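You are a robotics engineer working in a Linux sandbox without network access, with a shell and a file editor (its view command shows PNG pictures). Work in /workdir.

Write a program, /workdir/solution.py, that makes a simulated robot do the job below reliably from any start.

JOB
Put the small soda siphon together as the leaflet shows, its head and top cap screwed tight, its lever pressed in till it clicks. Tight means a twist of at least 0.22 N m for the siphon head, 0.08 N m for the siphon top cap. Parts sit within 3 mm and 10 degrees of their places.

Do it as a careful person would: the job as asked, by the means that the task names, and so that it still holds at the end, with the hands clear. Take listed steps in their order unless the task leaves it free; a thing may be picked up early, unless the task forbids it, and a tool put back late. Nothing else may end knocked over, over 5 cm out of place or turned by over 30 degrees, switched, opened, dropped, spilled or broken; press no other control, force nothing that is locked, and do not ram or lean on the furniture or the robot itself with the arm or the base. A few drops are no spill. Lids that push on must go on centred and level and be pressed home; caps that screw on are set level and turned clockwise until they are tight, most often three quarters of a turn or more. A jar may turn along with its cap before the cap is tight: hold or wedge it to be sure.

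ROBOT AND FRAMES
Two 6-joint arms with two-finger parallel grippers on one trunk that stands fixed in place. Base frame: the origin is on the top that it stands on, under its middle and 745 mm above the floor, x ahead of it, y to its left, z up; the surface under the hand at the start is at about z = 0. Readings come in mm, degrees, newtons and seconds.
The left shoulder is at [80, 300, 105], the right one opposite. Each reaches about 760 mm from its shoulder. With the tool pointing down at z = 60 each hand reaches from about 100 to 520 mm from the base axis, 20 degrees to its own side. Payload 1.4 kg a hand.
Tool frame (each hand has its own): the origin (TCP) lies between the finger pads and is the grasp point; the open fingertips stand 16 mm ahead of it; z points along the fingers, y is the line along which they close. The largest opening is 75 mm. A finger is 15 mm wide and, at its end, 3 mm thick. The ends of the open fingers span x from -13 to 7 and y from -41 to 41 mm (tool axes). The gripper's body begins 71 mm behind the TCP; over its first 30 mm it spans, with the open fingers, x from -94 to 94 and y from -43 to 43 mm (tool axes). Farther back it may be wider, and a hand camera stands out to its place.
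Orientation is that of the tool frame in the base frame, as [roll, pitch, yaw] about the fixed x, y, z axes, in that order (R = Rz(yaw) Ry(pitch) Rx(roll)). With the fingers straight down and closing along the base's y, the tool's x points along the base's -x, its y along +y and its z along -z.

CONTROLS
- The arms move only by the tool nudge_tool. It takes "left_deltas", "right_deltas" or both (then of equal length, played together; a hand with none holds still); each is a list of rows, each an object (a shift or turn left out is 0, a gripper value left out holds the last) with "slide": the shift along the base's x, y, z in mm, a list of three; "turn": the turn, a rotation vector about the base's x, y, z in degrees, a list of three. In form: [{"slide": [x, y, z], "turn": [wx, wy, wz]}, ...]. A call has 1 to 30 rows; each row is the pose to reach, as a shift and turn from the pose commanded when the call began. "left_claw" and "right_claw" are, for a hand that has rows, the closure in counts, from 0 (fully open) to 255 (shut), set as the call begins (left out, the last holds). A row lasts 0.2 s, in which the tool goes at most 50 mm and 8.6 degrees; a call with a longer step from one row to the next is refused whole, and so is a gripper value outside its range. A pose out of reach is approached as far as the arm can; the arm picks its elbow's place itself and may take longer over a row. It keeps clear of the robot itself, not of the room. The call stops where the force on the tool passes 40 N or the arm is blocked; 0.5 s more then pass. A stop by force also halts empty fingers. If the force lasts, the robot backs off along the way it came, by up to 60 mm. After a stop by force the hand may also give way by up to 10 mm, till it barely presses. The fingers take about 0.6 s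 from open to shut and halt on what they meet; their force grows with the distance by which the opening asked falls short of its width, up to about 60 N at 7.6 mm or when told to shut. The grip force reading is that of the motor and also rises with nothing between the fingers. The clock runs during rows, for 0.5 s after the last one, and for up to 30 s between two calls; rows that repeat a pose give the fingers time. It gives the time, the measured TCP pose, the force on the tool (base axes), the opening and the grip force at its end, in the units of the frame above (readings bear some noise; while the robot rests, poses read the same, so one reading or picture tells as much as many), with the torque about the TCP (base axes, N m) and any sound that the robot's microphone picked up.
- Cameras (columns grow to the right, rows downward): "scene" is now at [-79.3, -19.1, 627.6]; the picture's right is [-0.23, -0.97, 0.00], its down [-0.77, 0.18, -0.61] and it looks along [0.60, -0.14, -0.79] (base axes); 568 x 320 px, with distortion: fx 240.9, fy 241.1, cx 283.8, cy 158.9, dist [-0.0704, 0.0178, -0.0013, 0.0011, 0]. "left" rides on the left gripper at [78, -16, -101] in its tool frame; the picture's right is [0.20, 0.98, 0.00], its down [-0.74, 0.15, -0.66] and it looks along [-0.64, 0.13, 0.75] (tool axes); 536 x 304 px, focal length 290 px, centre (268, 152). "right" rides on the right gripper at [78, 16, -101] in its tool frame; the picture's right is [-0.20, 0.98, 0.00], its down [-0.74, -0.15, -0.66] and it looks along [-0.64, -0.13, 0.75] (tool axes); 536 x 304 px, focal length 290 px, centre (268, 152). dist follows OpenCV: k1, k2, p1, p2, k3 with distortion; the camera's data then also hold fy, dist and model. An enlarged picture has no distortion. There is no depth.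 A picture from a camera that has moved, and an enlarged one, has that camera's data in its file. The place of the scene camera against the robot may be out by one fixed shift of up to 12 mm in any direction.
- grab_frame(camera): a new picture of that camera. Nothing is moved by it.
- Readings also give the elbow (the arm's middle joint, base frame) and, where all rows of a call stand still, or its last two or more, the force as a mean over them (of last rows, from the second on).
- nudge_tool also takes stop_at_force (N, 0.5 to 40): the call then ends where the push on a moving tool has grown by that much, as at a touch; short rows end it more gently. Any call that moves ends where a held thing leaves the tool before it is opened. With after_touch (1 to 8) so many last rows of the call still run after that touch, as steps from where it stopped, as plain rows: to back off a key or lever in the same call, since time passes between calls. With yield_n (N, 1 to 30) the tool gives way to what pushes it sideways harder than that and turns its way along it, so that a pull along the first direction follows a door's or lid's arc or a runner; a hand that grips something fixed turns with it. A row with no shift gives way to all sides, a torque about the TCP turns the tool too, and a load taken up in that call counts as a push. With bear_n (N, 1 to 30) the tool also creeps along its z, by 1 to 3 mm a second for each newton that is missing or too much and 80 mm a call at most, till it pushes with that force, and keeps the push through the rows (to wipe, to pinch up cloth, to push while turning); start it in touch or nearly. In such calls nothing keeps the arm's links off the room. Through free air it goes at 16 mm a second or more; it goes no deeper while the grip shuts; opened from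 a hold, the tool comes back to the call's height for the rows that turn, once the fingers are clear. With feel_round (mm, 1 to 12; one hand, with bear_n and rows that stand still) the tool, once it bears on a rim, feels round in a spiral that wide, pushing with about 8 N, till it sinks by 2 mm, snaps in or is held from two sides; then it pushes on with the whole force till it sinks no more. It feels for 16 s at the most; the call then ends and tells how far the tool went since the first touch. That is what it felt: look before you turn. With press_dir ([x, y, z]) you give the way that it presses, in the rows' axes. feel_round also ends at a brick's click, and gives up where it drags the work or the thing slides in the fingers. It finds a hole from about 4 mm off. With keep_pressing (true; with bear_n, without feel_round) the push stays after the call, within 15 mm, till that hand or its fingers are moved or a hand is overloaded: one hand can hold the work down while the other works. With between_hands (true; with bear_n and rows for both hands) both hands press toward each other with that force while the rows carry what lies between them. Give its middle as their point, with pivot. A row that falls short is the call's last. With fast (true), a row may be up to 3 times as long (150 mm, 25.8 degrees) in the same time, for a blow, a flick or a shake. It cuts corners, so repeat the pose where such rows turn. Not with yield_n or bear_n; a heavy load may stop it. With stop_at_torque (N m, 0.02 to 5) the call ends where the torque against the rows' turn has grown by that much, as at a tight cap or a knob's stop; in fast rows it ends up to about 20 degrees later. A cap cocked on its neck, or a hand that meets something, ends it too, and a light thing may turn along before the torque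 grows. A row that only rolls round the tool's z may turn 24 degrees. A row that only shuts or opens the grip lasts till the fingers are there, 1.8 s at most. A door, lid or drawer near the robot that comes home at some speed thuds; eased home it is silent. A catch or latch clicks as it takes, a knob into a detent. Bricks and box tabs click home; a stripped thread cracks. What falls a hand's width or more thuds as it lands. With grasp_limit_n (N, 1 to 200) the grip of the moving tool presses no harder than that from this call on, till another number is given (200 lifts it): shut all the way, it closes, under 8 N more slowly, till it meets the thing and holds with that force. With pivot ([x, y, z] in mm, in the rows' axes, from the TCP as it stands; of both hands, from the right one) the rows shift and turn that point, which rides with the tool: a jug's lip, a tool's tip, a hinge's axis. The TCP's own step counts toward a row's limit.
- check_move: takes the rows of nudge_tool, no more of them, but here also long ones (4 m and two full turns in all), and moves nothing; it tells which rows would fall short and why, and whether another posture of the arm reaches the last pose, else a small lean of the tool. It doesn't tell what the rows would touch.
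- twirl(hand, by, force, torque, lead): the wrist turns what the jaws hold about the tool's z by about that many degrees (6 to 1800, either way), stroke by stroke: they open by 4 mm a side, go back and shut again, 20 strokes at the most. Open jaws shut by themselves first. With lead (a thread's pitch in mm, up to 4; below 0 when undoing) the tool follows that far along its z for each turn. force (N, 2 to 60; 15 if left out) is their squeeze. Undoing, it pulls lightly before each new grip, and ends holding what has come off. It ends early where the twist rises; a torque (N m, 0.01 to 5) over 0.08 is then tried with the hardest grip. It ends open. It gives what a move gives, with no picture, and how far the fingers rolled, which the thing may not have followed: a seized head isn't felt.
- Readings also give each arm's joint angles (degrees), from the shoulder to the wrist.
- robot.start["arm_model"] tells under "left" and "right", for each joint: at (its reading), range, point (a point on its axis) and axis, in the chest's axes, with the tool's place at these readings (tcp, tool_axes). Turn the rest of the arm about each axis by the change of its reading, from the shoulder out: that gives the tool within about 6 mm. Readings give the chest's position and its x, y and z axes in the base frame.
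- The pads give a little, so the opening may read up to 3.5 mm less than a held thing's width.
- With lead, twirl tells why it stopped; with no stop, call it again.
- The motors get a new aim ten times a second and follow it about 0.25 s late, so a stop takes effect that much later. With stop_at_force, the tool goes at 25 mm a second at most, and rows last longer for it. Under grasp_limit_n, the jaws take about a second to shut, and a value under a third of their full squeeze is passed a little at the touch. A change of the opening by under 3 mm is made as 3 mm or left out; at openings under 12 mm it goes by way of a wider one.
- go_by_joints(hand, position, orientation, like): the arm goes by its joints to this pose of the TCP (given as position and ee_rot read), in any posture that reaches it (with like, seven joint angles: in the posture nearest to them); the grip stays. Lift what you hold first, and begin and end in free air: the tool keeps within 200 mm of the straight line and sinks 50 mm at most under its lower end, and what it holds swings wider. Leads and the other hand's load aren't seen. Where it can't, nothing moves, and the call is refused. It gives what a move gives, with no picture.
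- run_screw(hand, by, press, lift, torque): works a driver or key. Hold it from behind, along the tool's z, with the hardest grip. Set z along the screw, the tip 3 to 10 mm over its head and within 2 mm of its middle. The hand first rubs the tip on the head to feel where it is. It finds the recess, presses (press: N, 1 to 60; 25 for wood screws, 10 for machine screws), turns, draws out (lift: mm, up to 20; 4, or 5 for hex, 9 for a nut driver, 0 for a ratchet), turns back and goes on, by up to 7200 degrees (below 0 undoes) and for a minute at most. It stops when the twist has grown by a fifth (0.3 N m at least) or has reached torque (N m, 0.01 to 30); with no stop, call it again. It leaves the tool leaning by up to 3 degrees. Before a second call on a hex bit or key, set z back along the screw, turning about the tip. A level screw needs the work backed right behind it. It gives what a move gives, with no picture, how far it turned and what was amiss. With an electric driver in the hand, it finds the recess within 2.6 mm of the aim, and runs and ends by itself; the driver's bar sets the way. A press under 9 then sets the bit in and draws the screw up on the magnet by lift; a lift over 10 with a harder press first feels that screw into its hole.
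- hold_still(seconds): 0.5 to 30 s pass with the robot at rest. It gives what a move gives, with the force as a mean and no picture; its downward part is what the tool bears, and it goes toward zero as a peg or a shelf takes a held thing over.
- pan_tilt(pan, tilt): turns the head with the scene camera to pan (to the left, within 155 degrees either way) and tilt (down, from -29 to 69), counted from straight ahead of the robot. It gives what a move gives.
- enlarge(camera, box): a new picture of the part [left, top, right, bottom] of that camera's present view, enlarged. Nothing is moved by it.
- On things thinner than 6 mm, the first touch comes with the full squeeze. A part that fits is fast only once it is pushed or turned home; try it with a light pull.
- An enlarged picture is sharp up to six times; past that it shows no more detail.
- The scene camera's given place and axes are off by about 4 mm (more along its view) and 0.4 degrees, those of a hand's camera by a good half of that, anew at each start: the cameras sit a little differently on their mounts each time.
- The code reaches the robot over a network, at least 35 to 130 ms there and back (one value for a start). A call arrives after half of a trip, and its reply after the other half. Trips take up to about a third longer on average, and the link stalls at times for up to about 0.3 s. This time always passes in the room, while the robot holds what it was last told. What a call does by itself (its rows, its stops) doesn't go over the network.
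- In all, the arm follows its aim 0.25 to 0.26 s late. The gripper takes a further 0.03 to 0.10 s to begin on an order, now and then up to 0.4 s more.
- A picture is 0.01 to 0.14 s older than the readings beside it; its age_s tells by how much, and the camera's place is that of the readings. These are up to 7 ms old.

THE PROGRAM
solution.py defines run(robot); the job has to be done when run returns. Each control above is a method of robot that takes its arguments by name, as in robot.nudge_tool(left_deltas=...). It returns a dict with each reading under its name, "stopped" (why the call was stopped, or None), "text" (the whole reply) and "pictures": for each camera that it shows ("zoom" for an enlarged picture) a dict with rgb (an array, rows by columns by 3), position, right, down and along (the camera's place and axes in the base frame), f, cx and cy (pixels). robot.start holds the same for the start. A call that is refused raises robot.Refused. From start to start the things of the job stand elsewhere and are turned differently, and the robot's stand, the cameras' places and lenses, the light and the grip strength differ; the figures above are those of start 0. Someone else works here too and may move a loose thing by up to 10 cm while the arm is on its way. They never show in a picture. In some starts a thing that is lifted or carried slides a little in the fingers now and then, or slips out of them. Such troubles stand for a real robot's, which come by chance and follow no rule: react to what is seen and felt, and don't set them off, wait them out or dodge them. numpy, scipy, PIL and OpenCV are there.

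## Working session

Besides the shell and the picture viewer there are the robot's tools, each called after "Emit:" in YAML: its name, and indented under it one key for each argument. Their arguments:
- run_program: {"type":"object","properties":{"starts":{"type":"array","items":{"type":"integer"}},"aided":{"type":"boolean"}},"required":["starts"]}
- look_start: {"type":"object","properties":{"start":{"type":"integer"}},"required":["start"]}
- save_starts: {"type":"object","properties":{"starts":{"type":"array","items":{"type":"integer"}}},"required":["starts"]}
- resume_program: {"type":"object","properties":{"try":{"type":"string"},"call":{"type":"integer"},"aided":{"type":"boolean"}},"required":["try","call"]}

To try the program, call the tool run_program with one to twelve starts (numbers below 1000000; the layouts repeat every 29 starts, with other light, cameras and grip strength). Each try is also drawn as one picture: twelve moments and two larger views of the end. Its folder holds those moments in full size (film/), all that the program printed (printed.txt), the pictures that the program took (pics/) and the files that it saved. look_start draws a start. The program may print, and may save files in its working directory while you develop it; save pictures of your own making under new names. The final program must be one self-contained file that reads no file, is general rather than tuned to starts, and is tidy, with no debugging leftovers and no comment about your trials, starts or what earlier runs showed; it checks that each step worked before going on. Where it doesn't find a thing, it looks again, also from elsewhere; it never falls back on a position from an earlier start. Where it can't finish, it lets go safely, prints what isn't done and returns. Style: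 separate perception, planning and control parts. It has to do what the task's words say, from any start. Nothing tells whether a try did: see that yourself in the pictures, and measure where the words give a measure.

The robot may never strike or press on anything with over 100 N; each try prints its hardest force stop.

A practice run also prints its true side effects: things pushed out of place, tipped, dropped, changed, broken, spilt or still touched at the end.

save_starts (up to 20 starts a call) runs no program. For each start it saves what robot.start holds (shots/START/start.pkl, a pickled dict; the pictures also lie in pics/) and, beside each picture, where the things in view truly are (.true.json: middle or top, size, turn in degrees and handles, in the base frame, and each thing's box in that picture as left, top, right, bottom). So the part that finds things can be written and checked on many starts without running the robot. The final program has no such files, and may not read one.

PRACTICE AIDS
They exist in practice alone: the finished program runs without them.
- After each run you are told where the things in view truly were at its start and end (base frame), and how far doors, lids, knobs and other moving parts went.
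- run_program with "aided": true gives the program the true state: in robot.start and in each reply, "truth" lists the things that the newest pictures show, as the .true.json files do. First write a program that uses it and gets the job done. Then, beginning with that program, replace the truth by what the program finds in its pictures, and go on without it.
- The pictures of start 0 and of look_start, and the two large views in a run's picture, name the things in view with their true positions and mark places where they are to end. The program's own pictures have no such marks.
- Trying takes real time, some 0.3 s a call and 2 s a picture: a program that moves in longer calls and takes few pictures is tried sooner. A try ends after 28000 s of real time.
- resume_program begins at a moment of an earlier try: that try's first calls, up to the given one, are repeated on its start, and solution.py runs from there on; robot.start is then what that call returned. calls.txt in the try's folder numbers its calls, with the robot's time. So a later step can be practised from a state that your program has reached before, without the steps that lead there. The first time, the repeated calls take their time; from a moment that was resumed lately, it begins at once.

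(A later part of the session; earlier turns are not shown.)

View /workdir/runs/071_start43/film.png

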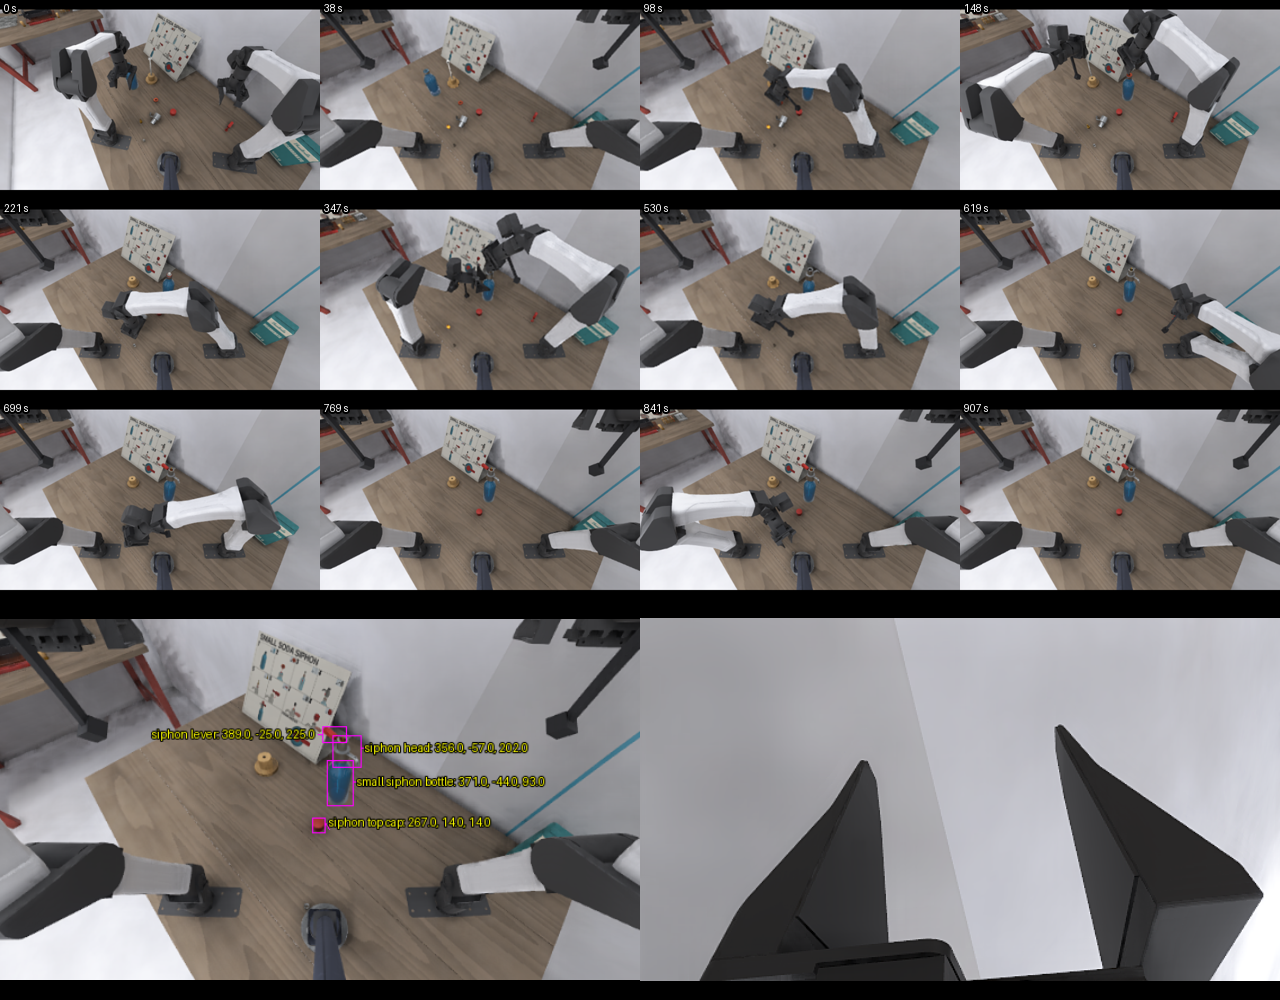

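```bash
cd /workdir; wc -l src/*.py; cat src/p_job.py
```

```text
   205 src/a_geom.py
   191 src/b_shapes.py
   157 src/c_parts.py
   276 src/d_vision.py
   113 src/e_calib.py
   168 src/f_scene.py
   232 src/f_sight.py
   165 src/f_survey.py
   205 src/g_collide.py
   402 src/h_plan.py
   241 src/k_hand.py
   275 src/m_moves.py
   243 src/n_siphon.py
   289 src/p_job.py
    87 src/x_dev.py
  3249 total


# =====================================================================================
# The job
# =====================================================================================

class Job:
    """The steps of the leaflet. Each starts from what is known of the table, so that it can be tried again."""

    TRIES = 8

    def __init__(self, robot):
        self.mover = Mover(robot)
        self.link, self.world, self.hands = self.mover.link, self.mover.world, self.mover.hands
        self.eyes, self.planner, self.survey = self.mover.eyes, self.mover.planner, Survey(self.mover.eyes)
        self.steps = [('look at the table', self.prepare), ('stand the bottle between the arms', self.site_bottle)]
        for name in ORDER:
            self.steps.append((f'put the {name} in place', functools.partial(self.fit, self.world.things[name])))
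            if PARTS[name].pitch:
                self.steps.append((f'screw the {name} tight', functools.partial(self.screw, PARTS[name])))
        self.steps.append(('take the hands clear', self.clear))

    def run(self):
        while self.steps:
            title, step = self.steps[0]
            checkpoint(self, title)  # dev
            if not self.persist(step):
                with contextlib.suppress(Trouble):
                    self.clear()
                print('Not done: ' + '; '.join(title for title, _ in self.steps))
                return
            self.steps.pop(0)
            self.mover.tried = []
        print('The siphon is put together.')

    def persist(self, step):
        for attempt in range(self.TRIES):
            try:
                if attempt:
                    self.recover()
                step()
                return True
            except Trouble as trouble:
                print(f'Trouble: {trouble}')
        return False

    # ---- finding things

    def missing(self):
        held = [hand.load for hand in self.hands.values()]
        return [thing for thing in self.world.things.values() if thing.T is None and thing.name not in self.world.fitted and thing not in held]

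    def prepare(self):
        self.world.ground.learn(self.eyes.camera('scene'))
        for hand in self.hands.values():
            self.mover.rise(hand)
            if not self.eyes.measure_mount(hand):
                self.eyes.measure_mount(hand)
        for hand in self.hands.values():
            hand.travel([hand.joints, FOLDED])
        self.link.call('pan_tilt', pan=0, tilt=55)
        self.world.ground.learn(self.eyes.picture('scene'))
        self.survey.find('scene', self.missing(), closely=True)
        for hand in self.hands.values():
            self.take_bearings(hand)
            self.mover.rest(hand)
        self.hunt(list(self.world.things.values()))

    def take_bearings(self, hand):
        """Learn where a hand truly is, by looking at standing things from two sides and from a safe distance."""
        marks = [thing for thing in self.world.loose() if thing.standing and thing.name not in ('tube', 'spring')]
        blind, looks = None, 0
        for least, thing in itertools.product((45, 35), marks):
            point = apply(thing.T, thing.shape.middle)
            for lookout in self.planner.lookouts(hand, point, (10, 25, 40), (270, 330), 25 if looks else least, blind=blind)[:1]:
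                self.mover.go(hand, lookout.plan)
                if self.eyes.sight(hand, thing):
                    blind, looks = heading(point - self.eyes.camera(hand.side).eye), looks + 1
                    near = sorted(marks, key=lambda mark: norm(mark.centre - hand.pose[:3, 3]))
                    list(itertools.islice((mark for mark in near if mark is not thing and self.eyes.glance(hand, mark)), 2))
            if looks == 2:
                return
        if not looks:
            raise Trouble(f'the {hand.side} hand cannot take its bearings')

    def viewpoints(self):
        """Cameras to search with, each brought into place when its turn comes, and whether to search closely."""
        coverage = Coverage(self.survey)
        for camera in ('scene',) + SIDES:
            yield camera, False
        coverage.discount('scene')
        for hand in self.hands.values():
            self.mover.rest(hand)
        yield 'scene', True
        coverage.discount('scene')
        postures = [(hand.side, joints) for hand in self.hands.values() if hand.load is None for joints in self.planner.vantages(hand)]
        for side, joints in itertools.islice(iter(lambda: coverage.best_view(postures), None), 16):
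            coverage.discount(side, joints)
            self.hands[side].open()
            with contextlib.suppress(Trouble):
                self.mover.go(self.hands[side], joints)
            yield side, False

    def make_sure(self, thing):
        """Take a close look at a thing that has been found only dimly. Tells whether its place is known after that."""
        hand = self.mover.look_down_on(thing, self.hands.values()) if thing.T is not None and thing.dim else None
        if hand is not None:
            if thing.tumbled:
                self.survey.find(hand.side, [thing])
            if not self.eyes.sight(hand, thing):
                thing.lose()
        return thing.T is not None

    def hunt(self, things):
        """Search for things from more and more places. Gives those that are still missing."""
        things = [thing for thing in things if not self.make_sure(thing)]
        for camera, closely in self.viewpoints() if things else ():
            self.survey.find(camera, things, closely)
            things = [thing for thing in things if not self.make_sure(thing)]
            if not things:
                break
        return things

    def check_table(self):
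        """Find again whatever has gone from its place."""
        vanished = self.survey.vanished()
        gone = [thing for thing in self.world.loose() if thing.suspect or thing in vanished]
        print('  gone', [thing.name for thing in gone])  # dev
        for thing in gone:
            thing.lose()
        self.hunt([thing for thing in self.missing() if thing in gone])

    def recover(self):
        for hand in self.hands.values():
            hand.relax(keep_weight=True)
            if hand.load is not None:
                with contextlib.suppress(Trouble):
                    self.mover.check_load(hand)
        self.check_table()

    def need(self, *things):
        for thing in self.hunt([thing for thing in self.missing() if thing in things]):
            raise Trouble(f'the {thing.name} cannot be found')

    def holder_of(self, thing):
        return next((hand for hand in self.hands.values() if hand.load is thing), None)

    # ---- the steps

    def site_bottle(self):
        bottle = self.world.bottle
        self.set_down_loads()
        self.need(bottle)
        site = self.planner.best_site()
        print('site', site, self.planner.site)  # dev
        if norm(site - self.planner.site) > 1:
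            self.mover.carry_bottle(site)

    def set_down_loads(self):
        for hand in self.hands.values():
            if hand.load is not None:
                self.mover.lay_down(hand)

    def fit(self, thing):
        self.need(self.world.bottle)
        if thing.name not in self.world.fitted:
            self.put_in(thing)
        self.check_seat(thing)

    def put_in(self, thing):
        if not self.planner.fittable(thing.part):
            self.site_bottle()
            raise Trouble(f'the bottle stood where the {thing.name} cannot be fitted')
        self.need(thing)
        hand = self.holder_of(thing) or self.fetch(thing)
        self.check_table()
        self.need(self.world.bottle)
        matings = self.planner.matings(hand, thing.part, thing.in_hand, [self.mover.find_slot()] if thing.name == 'lever' else None)
        matings = best_first(option._replace(merit=option.merit - wariness(self.mover.tried, hand, option.plan[1])) for option in matings)
        if not matings or matings[0].merit < -2:
            self.set_down_loads()
            self.mover.tried = []
            raise Trouble(f'the {thing.name} cannot be fitted as it is held')
        spin, tool = matings[0].plan
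        self.mover.tried.append((hand, tool))
        mating = Mating(self.mover, hand, spin)
        mating.present()
        mating.insert()
        mating.let_go()

    def check_seat(self, thing):
        """Make sure that a part has stayed where it was put: by seeing it there, or else by finding it nowhere else."""
        guess = self.world.bottle.T @ self.world.fitted[thing.name]
        T = self.mover.find_seated(thing, guess)
        print('seated', thing.name, None if T is None else (T[:3, 3] - guess[:3, 3], np.degrees(T[:2, 2])))  # dev
        if T is None:
            self.world.unfit(thing)
            if not self.hunt([thing]) and not thing.dim:
                raise Trouble(f'the {thing.name} has fallen off the siphon')
            self.world.fit(thing, guess)
        elif T[2, 3] > guess[2, 3] + 2.8:
            raise Trouble(f'the {thing.name} sits too high')
        elif thing.part.pitch:
            self.world.fit(thing, T)

    def fetch(self, thing):
        """Pick a part up, after whatever it takes to make that possible. Gives the hand."""
        for _ in range(4):
            if not self.make_handy(thing):
                break
            self.mover.tried = []
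            self.need(thing)
        if thing.name == 'lever':
            self.face_slot(thing)
        return self.mover.pick(thing, lambda: self.planner.picks(thing, [slot_heading(self.world)] if thing.name == 'lever' else None))[0]

    def make_handy(self, thing):
        """Move a part that lies badly for being picked and fitted. Tells whether it has been moved."""
        doubt, picks = 3 * len(self.mover.tried), self.planner.picks(thing)
        direct = top_merit(picks) - doubt
        if direct > 30:
            return False
        if max(direct - 10, top_merit(self.planner.grips(thing, fitting=False)) - doubt) < -12 and self.planner.drags(thing):
            self.mover.drag(thing)
            self.make_sure(thing)
        elif top_merit(self.planner.resettings(thing)) > direct + 45:
            self.mover.reset(thing)
        elif not picks:
            self.mover.turn_over(thing)
        else:
            return False
        return True

    def face_slot(self, lever):
        """Turn the siphon, if the lever is then easier to fit."""
        slot, turns = self.mover.find_slot(), np.arange(0, 360, 10)
        merits = np.array([top_merit(self.planner.picks(lever, [slot - turn])) for turn in turns])
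        steady = ndimage.minimum_filter1d(merits, 3, mode='wrap') - turns / 60
        print('lever merits', merits.round())  # dev
        if merits[0] < steady.max() - 4:
            self.turn_siphon(turns[np.argmax(steady)])
            self.mover.find_slot()

    def turn_siphon(self, angle):
        """Turn the whole siphon clockwise by its tight head."""
        head = PARTS['head']
        yaws, hand = max(((self.planner.sweeps(hand, head)[0], hand) for hand in self.hands.values()), key=lambda way: len(way[0]))
        if len(yaws) < 6:
            raise Trouble('no hand can turn the siphon')
        spare = max(0, len(yaws) - 23) // 2
        goal = slot_heading(self.world) - angle
        with Turning(self.mover, hand, head, yaws[spare], yaws[-1 - spare]) as turning:
            for _ in range(10):
                turning.wind_back()
                self.mover.confirm(hand, self.world.bottle)
                left = (slot_heading(self.world) - goal + 20) % 360 - 20
                if left < 5:
                    return
                turning.stroke(min(left, turning.first - turning.last))

    def screw(self, part):
        self.need(self.world.bottle)
        ways = self.planner.screwings(part)
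        if not ways:
            self.site_bottle()
            raise Trouble(f'the bottle stood where the {part.name} cannot be screwed on')
        _, hand, (hold, first, last) = ways[0]
        holder, thing = self.mover.partner(hand), self.world.things[part.name]
        with self.mover.holding(holder, hold), Turning(self.mover, hand, part, first, last, holder) as turning:
            firm = turning.tighten()
        if part.name == 'head':
            self.mover.find_slot()
        T = self.mover.find_seated(thing, self.world.bottle.T @ self.world.fitted[part.name])
        if T is None:
            raise Trouble(f'the {part.name} cannot be seen on the siphon')
        print('screwed', T[:3, 3], heading(T[:3, 0]))  # dev
        self.world.fit(thing, T)
        if not firm or T[2, 3] > part.seat + 2.2:
            raise Trouble(f'the {part.name} is not tight')
        self.world.fit(thing, pose(rotation=T[:3, :3]))

    def clear(self):
        self.set_down_loads()
        for hand in self.hands.values():
            self.mover.rest(hand)


def run(robot):
    Job(robot).run()
```

```bash
cd /workdir; cat src/n_siphon.py
```

```text
# =====================================================================================
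# Control: putting a part into the siphon, and screwing it down
# =====================================================================================

class Mating:
    """A held part on its way into the siphon. Heights are those of its foot; the bias is how far it hangs from where it is reckoned."""

    def __init__(self, mover, hand, spin):
        self.mover, self.eyes, self.bottle = mover, mover.eyes, mover.world.bottle
        self.hand, self.watcher, self.thing, self.part = hand, mover.partner(hand), hand.load, hand.load.part
        self.spin = spin
        self.top = self.part.gates[0] + 14
        steep = unit(apply(inv(self.thing.in_hand), self.eyes.mounts[hand.side][:3, 3]))[2] > 0.8
        self.cameras = (self.watcher.side, 'scene') if steep or self.part.name == 'tube' else (hand.side, self.watcher.side, 'scene')
        self.bias, self.offset, self.height, self.lag = np.zeros(3), np.zeros(3), self.top, np.zeros(6)

    def pose_at(self, height):
        return pose(self.bottle.T[:3, 3] + height * EZ, rot_z(self.spin))

    def tool(self, height):
        return shifted(self.pose_at(height), self.offset - self.bias) @ inv(self.thing.in_hand)

    @property
    def held(self):
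        return shifted(self.hand.pose @ self.thing.in_hand, self.bias)

    @property
    def foot(self):
        return self.held[:3, 3] - self.bottle.T[:3, 3]

    @property
    def mouth(self):
        return self.pose_at(self.part.gates[0])[:3, 3]

    def present(self):
        """Bring the part over the siphon, and the other hand's camera to where it sees both from the side."""
        mover, eyes, hand = self.mover, self.eyes, self.hand
        mover.go(hand, hand.joints_for(self.tool(self.top)))
        mover.check_load(hand)
        cameras = [name for name in self.cameras if name != self.watcher.side and eyes.commands(name, self.mouth)]
        seen = hand.side in cameras and eyes.sight(hand, self.bottle)
        if not (self.post_watcher(*cameras[:1]) and eyes.sight(self.watcher, self.bottle) or seen):
            self.bottle.suspect = True
            raise Trouble('the bottle is not where it was')

    def post_watcher(self, camera=None):
        """Take the other hand to a lookout across the view of a camera. Tells whether there is one."""
        watcher, blind = self.watcher, camera and heading(self.mouth - self.eyes.camera(camera).eye)
        for lookout in self.mover.planner.posts(self.hand, self.part, self.tool(self.part.release), blind)[:3]:
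            watcher.open()
            if self.mover.drive(watcher, lookout.plan):
                return True
        return False

    def views(self, gate, reach):
        """Views of the part over a gate. If the cameras as they stand are not enough, the watcher goes round."""
        for name in self.cameras:
            yield self.eyes.over_siphon(name, self.thing, self.held, gate, reach)
        if self.post_watcher(self.watcher.side):
            yield self.eyes.over_siphon(self.watcher.side, self.thing, self.held, gate, reach)

    def measure(self, gate, reach):
        """See from two sides how the part truly hangs over a gate. Tells whether that worked."""
        T = self.eyes.compare(self.thing, self.views(gate, reach), self.held, gate, reach)
        if T is None:
            return False
        held = self.hand.pose @ self.thing.in_hand
        turn = align(held[:3, 2], T[:3, 2]) if self.thing.body.round else T[:3, :3] @ held[:3, :3].T
        held = turned(held, turn, apply(held, self.part.grip))
        self.thing.in_hand, self.bias = inv(self.hand.pose) @ held, T[:3, 3] - held[:3, 3]
        print('  foot', self.foot, 'bias', self.bias)  # dev
        return True

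    def sink(self, height, speed=6.0):
        """Straight down or up, allowing for the lag of the joints."""
        hand = self.hand
        path = [hand.joints_for(self.tool(z)) for z in np.linspace(self.height, height, 2 + int(abs(height - self.height) / 4))]
        self.height = height
        hand.require(hand.follow([hand.aim] + [q + hand.lead(q) + self.lag for q in path[1:]], speed))

    def hover(self, height, across):
        """Come down to a height in free air, again and again till the joints' lag in sinking is learnt."""
        for attempt in range(8):
            self.sink(height + 8)
            self.sink(height)
            miss = self.foot - self.offset - height * EZ
            settled = norm(miss[:2]) < across * max(1.0, attempt / 4) and abs(miss[2]) < 1.8
            self.lag += (0.25 if settled else 0.6) * np.clip(self.hand.joints_for(self.tool(height)) - self.hand.joints, -1.0, 1.0)
            if settled:
                break
        print('  hover', attempt, self.foot)  # dev

    def descend(self, height, leeway=2.0):
        """Sink till the foot is at a height, pushing no more than gently. Tells whether it got about there."""
        self.sink(height, 6.0 if self.height - height < 40 else 10.0)
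        if self.foot[2] > height + 1.0:
            self.sink(height - min(self.foot[2] - height, 3.0))
        state(self.hand, f'descend {height} foot {self.foot}')  # dev
        return self.foot[2] < height + leeway

    def insert(self):
        """Take the part down through its gates, to where it is let go."""
        gates = self.part.gates
        try:
            self.hover(gates[0] + 7, 3.0)
            if not (self.measure(gates[0], 4.0) or self.measure(gates[0], 10.0)):
                raise Trouble(f'the {self.part.name} cannot be seen over the siphon')
            for gate, below in zip(gates, [gate + 4 for gate in gates[1:]] + [self.part.release]):
                self.pass_gate(gate, below)
            if self.part.name == 'lever':
                self.press_home()
        except Trouble:
            self.bottle.oriented = False
            self.hand.exert(self.part.weight, apply(self.thing.in_hand, self.thing.body.centre))
            self.height = self.foot[2]
            self.sink(self.top)
            raise

    def pass_gate(self, gate, below):
        """Line the part up over a gate and peck till it is through. Later rounds try a little to each side."""
        for attempt in range(6):
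            self.offset = np.zeros(3)
            for _ in range(3):
                self.hover(gate + 3, 1.2)
                before = self.bias
                if not self.measure(gate, 3.0) or norm((self.bias - before)[:2]) < 1.2:
                    break
            self.offset = 0.8 * (attempt > 1) * direction(90 * attempt)
            for _ in range(3):
                self.hover(gate + 3, 0.6)
                if self.descend(max(gate - 5, below)) and (below >= gate - 5 or self.descend(below, self.part.leeway)):
                    return
                self.bottle.landmark = None
        raise Trouble(f'the {self.part.name} does not go in')

    def press_home(self):
        """Push ever harder till there is a click."""
        link = self.mover.link
        link.heard = []
        for force in range(6, 32, 3):
            self.hand.exert(-force, self.part.depth)
            self.sink(self.part.seat)
            state(self.hand, f'press {force} foot {self.foot}')  # dev
            if link.heard:
                break
        self.hand.exert()
        self.sink(self.part.seat)
        if not link.heard:
            raise Trouble(f'the {self.part.name} does not click')

    def let_go(self):
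        """Open the hand and draw it back."""
        hand = self.hand
        T = pose(self.mover.planner.site + EZ * (self.part.release if self.part.pitch else self.part.seat), rot_z(heading(self.held[:3, 0])))
        hand.relax()
        hand.open(self.part.opening)
        self.thing.shape, self.bottle.landmark = self.thing.body.shape, None
        self.mover.world.fit(self.thing, T)
        hand.line(backed(hand.pose, 35))


class Turning:
    """A hand that turns a part on the siphon clockwise, in strokes from a first heading to a last one.
    With a holder on the bottle that screws the part down; without one, the whole siphon turns."""

    def __init__(self, mover, hand, part, first, last, holder=None):
        self.mover, self.world, self.hand, self.part, self.holder = mover, mover.world, hand, part, holder
        self.first, self.last, self.yaw = first, last, last

    @property
    def height(self):
        return self.world.fitted[self.part.name][2, 3]

    @property
    def twist(self):
        """The twist between the two hands: the mean of three rough readings."""
        return (self.hand.torque[2] - self.hand.effort(twisting=True)[3] - self.holder.torque[2]) / 3

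    def tool(self, yaw):
        return self.mover.planner.turning_pose(self.part, self.height, yaw)

    def __enter__(self):
        hand, partner = self.hand, self.mover.partner(self.hand)
        hand.open(self.part.opening)
        if partner.idle:
            self.mover.rest(partner, hand.arm_balls(np.array([hand.joints_for(self.tool(yaw)) for yaw in np.linspace(self.first, self.last, 5)])))
        self.mover.go(hand, hand.joints_for(backed(self.tool(self.last), 35)))
        self.mover.confirm(hand, self.world.bottle)
        if self.holder:
            self.mover.take_hold(self.holder)
        hand.line(self.tool(self.last))
        return self

    def __exit__(self, *_):
        self.hand.relax()
        self.hand.open(self.part.opening)
        self.hand.line(backed(self.hand.pose, 35))

    def wind_back(self):
        hand = self.hand
        hand.require(hand.sweep([self.tool(yaw) for yaw in np.linspace(self.yaw, self.first, 2 + int((self.first - self.yaw) / 3))]))
        self.yaw = self.first

    def stroke(self, span):
        """Grip, turn bit by bit and let go. Tells whether the part was so firm that the fingers slid on it."""
        hand, part, bottle = self.hand, self.part, self.world.bottle
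        hand.reach(self.tool(self.first), part.depth, across=1.0, rise=1.5)
        if abs(hand.close(part.squeeze) - part.width + 1.5) > 2.7:
            raise Trouble(f'the grip on the {part.name} failed')
        start, centre, firm = hand.pose, apply(hand.pose, part.depth), False
        drop = min(part.pitch / 360, max(0.0, self.height - part.seat) / span) if self.holder else 0.0
        bottle.landmark, bottle.oriented = None, bottle.oriented and part.name != 'head'
        hand.exert(-1.5, part.depth)
        twists = []  # dev
        for turns in np.array_split(np.linspace(0, span, 2 + int(span / 2))[1:], math.ceil(span / 37) if self.holder else 1):
            hand.require(hand.sweep([shifted(turned(start, rot_z(-turn), centre), -EZ * drop * turn) for turn in turns], turn=5.0))
            firm = self.holder is not None and self.twist > part.firm
            if self.holder: twists.append((self.twist, hand.torque[2], -hand.effort(twisting=True)[3], -self.holder.torque[2]))  # dev
            if firm:
                break
        turn = -rotvec(hand.pose[:3, :3] @ start[:3, :3].T)[2]
        print(f'stroke {part.name} h {self.height:.1f} turn {turn:.0f}', np.array(twists).ravel(), f'w {hand.opening}', bottle.T[:2, 3])  # dev
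        hand.relax()
        hand.open(part.opening)
        self.yaw = self.first - turn
        self.world.fitted[part.name] = shifted(self.world.fitted[part.name], -EZ * drop * turn)
        if part.name == 'head' and not firm:
            bottle.T = bottle.T @ pose(rotation=rot_z(-turn))
        if self.holder:
            self.mover.follow_hold(self.holder)
        return firm

    def tighten(self):
        """Screw on till the fingers have slid in three strokes running. Tells whether it came to that."""
        span, firm = self.first - self.last, 0
        for _ in range(5 + math.ceil(360 / span * (1.2 + (self.height - self.part.seat) / self.part.pitch))):
            self.wind_back()
            firm = firm + 1 if self.stroke(span) else 0
            if firm == 3:
                return True
        return False
```

```bash
cd /workdir; cat src/f_sight.py src/f_survey.py
```

```text
# =====================================================================================
# Perception: taking pictures and measuring in them
# =====================================================================================

def corners_of(balls):
    """Points that span some balls."""
    return (balls[:, None, :3] + balls[:, None, 3:] * np.vstack([np.eye(3), -np.eye(3)])).reshape(-1, 3)


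class Eyes:
    """The three cameras. A hand's camera is placed by the calibration and by the look of its own fingers."""

    def __init__(self, link, hands, calibration, world):
        self.link, self.hands, self.calibration, self.world = link, hands, calibration, world
        self.whole = {name: View(picture) for name, picture in link.readings['pictures'].items()}
        self.mounts = {side: inv(link.poses[side]) @ self.whole[side].frame for side in SIDES}
        self.scene_shift, self.scene_marks = np.zeros(3), []

    def measure_mount(self, hand):
        """Find a camera's place on its hand from the open fingers. Tells whether they were seen well."""
        view = View(self.link.call('grab_frame', camera=hand.side)['pictures'][hand.side], self.mounts[hand.side])
        shape = finger_shape(hand.opening, edges=True).around(view.eye)
        fits = [refine([view], shape, pose(start), np.eye(4), stiffness(2.5, 0.2, 0.2), (12, 8, 5, 3, 2, 1.5))
                for start in [(0, 0, 0), (3, 0, 3), (-3, 0, -3), (3, 0, -3), (-3, 0, 3)]]
        best = max(fits, key=lambda fit: fit.score)
        trace('mount', view, [(shape, best.T)], best)  # dev
        if best.score > 0.7:
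            self.mounts[hand.side] = inv(best.T) @ view.frame
        return best.score > 0.7

    def camera(self, name):
        """A camera as it stands now, for working out what it would show."""
        if name in SIDES:
            self.whole[name].frame = self.hands[name].pose @ self.mounts[name]
        return self.whole[name]

    def commands(self, name, point):
        """Whether a camera has a point in view, with no arm in between."""
        camera = self.camera(name)
        arms = [hand.arm_balls(bare=True) for hand in self.hands.values() if hand.side != name]
        return camera.holds(camera.project(point), 8) and not Balls(np.vstack(arms)).hides(point[None], camera.eye)[0]

    def picture(self, name, points=None, margin=0.0):
        """A new view, enlarged to show the points with a margin of so many millimetres."""
        box = None
        if points is not None:
            camera = self.camera(name)
            pixels = camera.project(points)
            scale = camera.scale(np.mean(points, 0))
            half = (pixels.max(0) - pixels.min(0)) / 2 + margin * scale
            half = camera.size / 2 * np.clip(np.max(2 * half / camera.size), max(scale, 1.0) / 6, 1)
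            middle = np.clip((pixels.max(0) + pixels.min(0)) / 2, half, camera.size - half)
            if half[0] < 0.45 * camera.size[0]:
                box = [round(float(v), 1) for v in np.clip(np.r_[middle - half, middle + half], 0, np.tile(camera.size, 2))]
        reply = self.link.call('enlarge', camera=name, box=box) if box else self.link.call('grab_frame', camera=name)
        view = View(reply['pictures']['zoom' if box else name])
        if name in SIDES:
            view.frame = self.hands[name].pose @ self.mounts[name]
        else:
            view.frame = shifted(view.frame, self.scene_shift)
            self.whole[name] = self.whole[name] if box else view
        view.covers = [(finger_shape(hand.opening), hand.pose) for hand in sorted(self.hands.values(), key=lambda hand: hand.side != name)
                       if hand.side == name or points is not None and norm(hand.pose[:3, 3] - np.mean(points, 0)) < 130]
        return view

    def note(self, thing, T, camera, view):
        """Take down where a search has found a thing."""
        if camera == 'scene':
            thing.place(T, self.scene_doubt)
            thing.scene_ray = view.eye - self.scene_shift, unit(apply(T, thing.shape.middle) - view.eye)
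        else:
            shift, lean = self.calibration.doubt(camera, self.hands[camera].joints)
            thing.place(T, min(25.0, 4 + 2 * shift + math.radians(2 * lean) * norm(T[:3, 3] - view.eye)))
        thing.landmark = None

    @property
    def scene_doubt(self):
        return (18.0, 11.0, 8.0, 6.0)[min(len(self.scene_marks), 3)]

    def _follow_landmarks(self):
        """Bring the landmarks' things, the scene camera's place and the things that only it has seen up to date."""
        H, g = np.eye(3) / 9.0 ** 2, np.zeros(3)
        for (eye, ray), mark, height in self.scene_marks:
            weight = (np.eye(3) - np.outer(ray, ray)) / 3.0 ** 2
            H, g = H + weight, g + weight @ (np.append(self.calibration.landmarks[mark]['place'], height) - eye)
        self.scene_shift = np.linalg.solve(H, g)
        for thing in self.world.loose():
            middle = apply(thing.T, thing.shape.middle)
            if thing.landmark is not None:
                thing.T = shifted(thing.T, np.append(self.calibration.landmarks[thing.landmark]['place'] - middle[:2], 0))
            elif thing.scene_ray is not None:
                eye, ray = thing.scene_ray[0] + self.scene_shift, thing.scene_ray[1]
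                thing.T, thing.doubt = shifted(thing.T, eye + ray * (middle[2] - eye[2]) / ray[2] - middle), self.scene_doubt

    def sight(self, hand, thing, reach=None):
        """Find a thing on the table near where it was, with a hand's camera. Tells whether it was there."""
        slack = 2.5 * self.calibration.doubt(hand.side, hand.joints)[0]
        reach = thing.doubt + 4 + slack if reach is None else reach
        shape = self.world.siphon_shape() if thing is self.world.bottle else thing.shape
        balls = self.world.balls_of(thing)
        view = self.picture(hand.side, corners_of(balls[balls[:, 2] > balls[:, 2].max() - 70]), reach)
        if hand.load:
            view.covers.append((hand.load.shape, hand.pose @ hand.load.in_hand))
        steady = thing.standing and thing.name not in ('tube', 'spring')
        middle, turns = apply(thing.T, shape.middle), (0,)
        if thing.doubt > 5 and thing.name == 'spring':
            turns = range(0, 360, 30)
        elif thing.doubt > 5 and not (thing.body.round and thing.standing):
            turns = (0, -8, 8, -16, 16)
        guesses = [turned(thing.T, rot_z(turn), middle) for turn in turns]
        sight = unit(middle - view.eye)
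        K = stiffness(reach, 0.1 if thing.name == 'tube' and thing.standing else 4, 1 if thing is self.world.bottle else 20, rise=reach if steady or sight[2] > -0.5 else 0.1 + slack / 8)
        if not steady and sight[2] > -0.5:
            K[:3, :3] += np.outer(sight, sight) / (0.3 * thing.doubt) ** 2
        fit = locate([view], shape, guesses, reach, K, tries=8 if thing.name == 'spring' else 4)
        trace('sight ' + thing.name, view, [(shape, fit.T)], fit)  # dev
        if fit.score < (0.33 if thing.name in ('tube', 'spring') else 0.42):
            return False
        before, ray, mark = hand.pose, thing.scene_ray, None
        if steady:
            fit.covariance[:3, :3] += np.outer(middle - view.eye, middle - view.eye) * 0.006 ** 2
            mark = self.calibration.add(hand.side, hand.joints, fit, shape.middle, thing.landmark)
        T = hand.pose @ inv(before) @ fit.T
        if mark is not None or thing is self.world.bottle:
            T = settled(thing.body, T)
        elif steady:
            T = turned(T, align(T[:3, 2], EZ), apply(T, shape.middle))
        thing.place(T, 1.0)
        if mark is not None and ray is not None and norm(apply(thing.T, shape.middle) - middle) < 30:
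            self.scene_marks.append((ray, mark, thing.shape.middle[2]))
        thing.landmark, thing.dim, thing.tumbled = mark, False, False
        self._follow_landmarks()
        return True

    def glance(self, hand, thing):
        """Sight a thing if it lies well within the view of a hand's camera. Tells whether it was seen."""
        camera, middle = self.camera(hand.side), apply(thing.T, thing.shape.middle)
        fingers = Balls(moved_balls(hand.pose, hand.balls()))
        return (40 < camera.depth(middle) < 450 and camera.holds(camera.project(middle), 30)
                and not fingers.hides(middle[None], camera.eye)[0] and self.sight(hand, thing))

    def inspect(self, hand, reach=5.0):
        """Measure how a hand holds its load. Tells whether the load was seen."""
        thing, guess, across = hand.load, hand.pose @ hand.load.in_hand, hand.pose[:3, 1]
        balls = moved_balls(guess, thing.body.balls)
        view = self.picture(hand.side, corners_of(balls[np.linalg.norm(balls[:, :3] - hand.pose[:3, 3], axis=1) < 75]), reach + 2)
        guesses = [turned(hand.pose @ thing.in_hand, rot(across * turn), hand.pose[:3, 3]) for turn in ((0, -6, 6) if reach < 8 else range(-36, 37, 6))]
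        fit = locate([view], thing.shape, guesses, reach, stiffness(reach, 1.5, 5, across, rise=0.8))
        trace('inspect ' + thing.name, view, [(thing.shape, fit.T)], fit)  # dev
        seen = fit.score > (0.33 if thing.name in ('tube', 'spring') else 0.4)
        if seen:
            print('   in hand change', rotvec(inv(hand.pose) @ fit.T @ inv(thing.in_hand)), apply(inv(hand.pose) @ fit.T, thing.part.grip) - apply(thing.in_hand, thing.part.grip))  # dev
            thing.in_hand = inv(hand.pose) @ fit.T
        return seen

    def aligned(self, name, siphon, points, margin, covers=()):
        """A view of some points, its camera shifted so that it shows the siphon where that is reckoned to be; or None."""
        T, wide = self.world.bottle.T, self.scene_doubt + 3 if name == 'scene' else 4.0 + self.world.bottle.doubt
        if not self.commands(name, apply(T, siphon.middle - 4 * EZ)):
            return None
        view = self.picture(name, points, max(wide, margin))
        fit = locate([view], siphon, [T], wide, stiffness(wide, 1, 3), covers)
        trace(f'siphon {name}', view, [(siphon, fit.T)], fit)  # dev
        if fit.count < 40 or fit.count * (fit.score - 0.32) < 5:
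            return None
        move = apply(T, siphon.middle) - apply(fit.T, siphon.middle)
        view.frame = shifted(view.frame, move)
        if name in SIDES:
            view.covers[0] = view.covers[0][0], shifted(view.covers[0][1], move)
        return view

    def over_siphon(self, name, thing, guess, mouth, reach):
        """An aligned view of a part over the siphon's mouth, or None."""
        siphon, T = self.world.siphon_shape(thing.name), self.world.bottle.T
        low = apply(T, (0, 0, min(mouth, siphon.middle[2] + 3) - 20))
        top = guess[:3, 3] + EZ * max(55 if thing.name == 'tube' else 16, mouth + 12 - guess[2, 3])
        view = self.aligned(name, siphon.around(mouth * EZ), np.array([low, top]), reach, [(thing.shape, guess)])
        if view is not None:
            view.covers.append((siphon, T))
        return view

    def find_spout(self, cameras):
        """Measure which way the head's spout points. Tells whether the cameras showed that."""
        bottle, head = self.world.bottle, self.world.bottle.T @ self.world.fitted['head']
        siphon, points = self.world.siphon_shape().around(215 * EZ), apply(head, np.vstack([50 * CIRCLE + 20 * EZ, 60 * EZ]))
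        loads = [(hand.load.shape, hand.pose @ hand.load.in_hand) for hand in self.hands.values() if hand.load]
        views = list(filter(None, (self.aligned(name, siphon, points, 5.0, loads) for name in cameras)))
        for view in views:
            view.covers += loads + [(self.world.siphon_shape('head'), bottle.T)]
        fit = spin_search(views, SHAPES['spout'], head) if views else None
        if fit is not None:
            bottle.T, bottle.oriented = pose(bottle.T[:3, 3], rot_z(heading(fit.T[:3, 0]))), True
        return fit is not None

    def compare(self, thing, views, guess, gate, reach):
        """A part's pose over the siphon, from the first two of some views that agree on it from different sides; or None."""
        spot = EZ * max(0.0, gate - 12 - guess[2, 3])
        shape, place, earlier = thing.shape.around(spot), apply(guess, spot), []
        for view in filter(None, views):
            sight = unit(place - view.eye)
            fit = locate([view], shape, [guess], reach, stiffness(reach, 2, 2, sight, rise=1.5))
            trace('single', view, [(shape, fit.T)], fit)  # dev
            if fit.score < 0.3:
                continue
            weight = (np.eye(3) - np.outer(sight, sight)) / 0.3 ** 2
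            pull = weight @ (apply(fit.T, spot) - place)
            for first, first_sight, first_weight, first_pull in earlier:
                if norm(cross(sight, first_sight)) > 0.5:
                    move = np.linalg.solve(weight + first_weight + np.diag([reach ** -2, reach ** -2, 1.5 ** -2]), pull + first_pull)
                    fit = refine([first, view], shape, shifted(guess, move), K=stiffness(1.5, 1.0, 3.0), reaches=(5, 3, 2, 1.5))
                    scores = [judge([one], shape, fit.T)[0] for one in (first, view)]
                    print('   compare', apply(fit.T, spot) - place, rotvec(fit.T[:3, :3] @ guess[:3, :3].T), np.array(scores))  # dev
                    if min(scores) > 0.3:
                        return fit.T
            earlier.append((view, sight, weight, pull))
        return None

    def seated(self, thing, cameras, guess):
        """The pose of a part that sits on the siphon's axis at about a guessed height, by the first camera that sees it; or None."""
        mouth = min(thing.part.gates[-1], guess[2, 3] + 10) if thing.name != 'tube' else thing.part.gates[0]
        turns = range(0, 360, 30) if thing.name == 'spring' else (0,)
        for name in cameras:
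            view = self.over_siphon(name, thing, guess, mouth, 14.0 if thing.name != 'head' else 30.0)
            if view is not None:
                shape = thing.shape.around(EZ * max(0.0, mouth - guess[2, 3]))
                fit = locate([view], shape, [guess @ pose(rotation=rot_z(turn)) for turn in turns], 6.0, stiffness(0.5, 1.5, 10, rise=6))
                trace('seated ' + thing.name, view, [(shape, fit.T)], fit)  # dev
                if fit.score > 0.4 and norm((apply(fit.T, shape.middle) - apply(guess, shape.middle))[:2]) < 3:
                    return fit.T
        return None


# =====================================================================================
# Perception: searching the table for things
# =====================================================================================

BASE_PLATES = [(x, side * y, 0, 16) for side in (-1, 1) for x in (28, 60, 92) for y in range(210, 400, 22)]
ROBOT_BALLS = np.array(BASE_PLATES + [(0, 0, z, 52) for z in (0, 40)] + [(-z / 8, 0, z, 32) for z in range(60, 420, 30)]
                       + [(*base[:2], z, 52) for base in ARM_BASE.values() for z in (20, 60, 100)], float)


def likeness(tints, tint):
    """Which tints, taken against the table's, are of a thing's kind."""
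    along, across = (tints @ axis / (tint @ tint) for axis in (tint, np.array([-tint[1], tint[0]])))
    return (along > 0.5) & (along < 2.2) & (np.abs(across) < 0.14 * along + 0.04 / norm(tint))


class Survey:
    """Finds things by their colour, and makes sure of them by their shape."""

    def __init__(self, eyes):
        self.eyes, self.world, self.ground = eyes, eyes.world, eyes.world.ground

    def against_table(self, view):
        """A view's tints, less those of the bare table round about."""
        tints, points = view.tints(0.6 if view.dist is not None else 1.0), self.ground.points[self.ground.bare]
        points = points[view.holds(view.project(points)) & ((points - view.eye) @ view.frame[:3, 2] > 50)]
        if len(points) < 20:
            return tints * 0
        tints = tints - np.median(view.sample(tints, points[::1 + len(points) // 5000]), 0)
        bare = (np.linalg.norm(tints, axis=2) < 0.11).astype(np.float32)
        weight = cv2.blur(bare, (61, 61)) + 0.02
        return tints - cv2.blur(tints * bare[..., None], (61, 61)) / weight[..., None]

    def in_the_way(self, thing):
        """The balls of the robot and of the other things."""
        others = [self.world.balls_of(other) for other in self.world.loose() if other is not thing]
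        return np.vstack([ROBOT_BALLS] + [hand.arm_balls() for hand in self.eyes.hands.values()] + others)

    def spots(self, view, thing):
        """The pixels at the middles of the patches that could be a thing, the likeliest first."""
        body, tints = thing.body, self.against_table(view)
        mask = likeness(tints, body.tint)
        if norm(body.tint) < 0.3:
            mask &= ~view.shadow(self.in_the_way(thing), 5.0)
            mask &= ~ndimage.binary_dilation(np.linalg.norm(tints, axis=2) > 0.5, iterations=2)
        else:
            mask &= ~view.shadow(np.vstack([np.zeros((0, 4))] + [self.world.balls_of(other) for other in self.world.loose()
                                                                 if other is not thing and other.body.tint @ body.tint > 0]), 2.0)
        count, _, stats, middles = cv2.connectedComponentsWithStats(cv2.morphologyEx(mask.astype(np.uint8), cv2.MORPH_CLOSE, disc(1)))
        found = []
        for pixels, middle in zip(stats[1:, cv2.CC_STAT_AREA], middles[1:]):
            point = view.on_level(middle, min(body.centre[2], body.area / 100))
            share = pixels / view.scale(point) ** 2 / body.area
            near = min(norm((point - base)[:2]) for base in ARM_BASE.values()) < 720
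            if near and pixels >= 3 and 0.2 < share < 3.5 and self.ground.lookup(self.ground.inset, point) > 4:
                found.append((abs(math.log(share)), middle))
        return [middle for _, middle in sorted(found, key=lambda spot: spot[0])[:4]]

    def examine(self, camera, thing, usual, unusual=()):
        """Fit a thing near any of some guessed poses, in an enlarged view. Its merit is that of its edges and of its colour."""
        body, reach = thing.body, 8 + thing.body.radius / 5
        shape = self.world.siphon_shape().around(body.centre) if thing is self.world.bottle else body.shape.around(body.centre)
        balls = self.world.own_balls(thing)
        view = self.eyes.picture(camera, np.vstack([corners_of(moved_balls(T, balls)) for T in [*usual, *unusual]]), reach)
        screen = Balls(self.in_the_way(thing))
        view.covers = [(screen, np.eye(4))]
        fits = [locate([view], shape, guesses, reach, stiffness(reach, 1.5, 15, rise=1.0), tries=min(8, 2 * len(guesses)))
                for guesses in (usual, unusual) if guesses]
        fit = fits[-1] if fits[-1].score > fits[0].score + 0.06 else fits[0]
        inner = apply(fit.T, body.balls[:, :3])
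        inner = inner[~screen.hides(inner, view.eye)]
        patches = cv2.dilate(likeness(self.against_table(view), body.tint).astype(np.float32), disc(math.ceil(view.scale(fit.position))))
        coloured = view.sample(patches, inner).mean() if len(inner) else 0.0
        trace(f'examine {thing.name} c{coloured:.2f}', view, [(shape, fit.T)], fit)  # dev
        trust = 0.6 if any(norm(apply(fit.T, body.centre) - decoy) < 30 for decoy in thing.decoys) else 1.0
        return fit.score * min(1.0, 0.3 + coloured) * min(1.0, fit.count / 20) * trust, fit.T

    @staticmethod
    def guesses(view, body, pixel, rests):
        found = []
        for rest in rests:
            centre = view.on_level(pixel, apply(rest, body.centre)[2])
            for yaw in (0,) if body.round and abs(rest[2, 2]) > 0.99 else range(0, 360, 15):
                T = pose(rotation=rot_z(yaw)) @ rest
                found.append(shifted(T, centre - apply(T, body.centre)))
        return found

    def search(self, camera, view, thing):
        """Look for a thing in a view. Tells whether it was found."""
        body, stand, trials = thing.body, self.world.things['stand'], []
        kinds = [body.usual, body.unusual] if thing.tumbled else [body.usual]
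        if thing.name == 'tube':
            kinds, trials = [body.unusual], [[[stand.T @ body.usual[0]]]] if stand.T is not None else []
        trials += [[self.guesses(view, body, pixel, rests) for rests in kinds] for pixel in self.spots(view, thing)]
        best, needed = (0.0, None), 0.25 if thing.name in ('tube', 'spring') else 0.3
        for guesses in trials:
            best = max(best, self.examine(camera, thing, *guesses), key=lambda result: result[0])
            if best[0] > needed + 0.25:
                break
        if best[0] > needed:
            self.eyes.note(thing, settled(body, best[1]), camera, view)
            thing.dim = thing is self.world.bottle or bool(body.unusual) and (thing.tumbled or best[0] < needed + 0.22)
        return best[0] > needed

    def find(self, camera, things, closely=False):
        """Search a camera's whole view for some things, and if asked its enlarged parts, too. Gives those still missing."""
        view = self.eyes.picture(camera)
        things = [thing for thing in things if not self.search(camera, view, thing)]
        for x, y in itertools.product((130, 430), (0, 330, -330)) if closely else ():
            if things:
                view = self.eyes.picture(camera, [(x + 170 * a, y + 180 * b, 0) for a in (-1, 1) for b in (-1, 1)])
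                things = [thing for thing in things if not self.search(camera, view, thing)]
        return things

    def vanished(self):
        """The things whose places the scene camera shows to be bare now."""
        view = self.eyes.picture('scene')
        tints, gone = self.against_table(view), []
        for thing in self.world.loose():
            points = apply(thing.T, thing.body.balls[:, :3])
            clear = view.holds(view.project(points)) & ~Balls(self.in_the_way(thing) + (0, 0, 0, 8)).hides(points, view.eye)
            if thing.name != 'tube' and clear.mean() > 0.6:
                near = ndimage.binary_dilation(likeness(tints * 1.4, thing.body.tint) | likeness(tints, thing.body.tint), iterations=2)
                if view.sample(near.astype(np.float32), points[clear]).mean() < 0.4:
                    gone.append(thing)
        return gone



class Coverage:
    """What is left of the chance that a missing thing lies at each point of the table, after the views so far."""

    def __init__(self, survey):
        self.survey, self.eyes, ground = survey, survey.eyes, survey.ground
        points = ground.points[::4, ::4][ground.inset[::4, ::4] > 5] + 8 * EZ
        reach = np.min([np.linalg.norm(points - base, axis=1) for base in ARM_BASE.values()], 0)
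        self.points = points[(reach < 700) & (Balls(survey.in_the_way(None)).distance(points) > 0)]
        known = Balls([(0, 0, 0, 0)] + [(*thing.centre, 0) for thing in survey.world.loose()])
        self.chances = 1 / (1 + (known.distance(self.points) / 250) ** 4)

    def _framed(self, name, joints=None):
        """A camera as it stands, or in a posture of its arm, and the points that its picture holds from near enough."""
        camera = copy.copy(self.eyes.camera(name))
        if joints is not None:
            camera.frame = self.eyes.hands[name].model.true_pose(joints) @ self.eyes.mounts[name]
        rays = camera.eye - self.points
        near = np.linalg.norm(rays, axis=1) < (2 * rays[:, 2] if name == 'scene' else min(520.0, 2 * rays[0, 2]))
        return camera, np.flatnonzero(near & camera.holds(camera.project(self.points), 12))

    def _shown(self, name, joints=None):
        camera, held = self._framed(name, joints)
        arms = [hand.arm_balls(joints if hand.side == name else None) for hand in self.eyes.hands.values()]
        things = [self.eyes.world.balls_of(thing) for thing in self.eyes.world.loose()]
        screen = np.vstack([ROBOT_BALLS] + arms + things) + (0, 0, 0, 10 if name == 'scene' else 2)
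        return held[~Balls(screen).hides(self.points[held], camera.eye)]

    def discount(self, name, joints=None):
        self.chances[self._shown(name, joints)] *= 0.15

    def best_view(self, postures):
        """Of some (side, posture), the one from which that hand's camera would show most; None if little is left to see."""
        likely = sorted(postures, key=lambda posture: -self.chances[self._framed(*posture)[1]].sum())[:150]
        gains = [self.chances[self._shown(*posture)].sum() for posture in likely]
        return likely[int(np.argmax(gains))] if max(gains, default=0) > 1.5 else None
```

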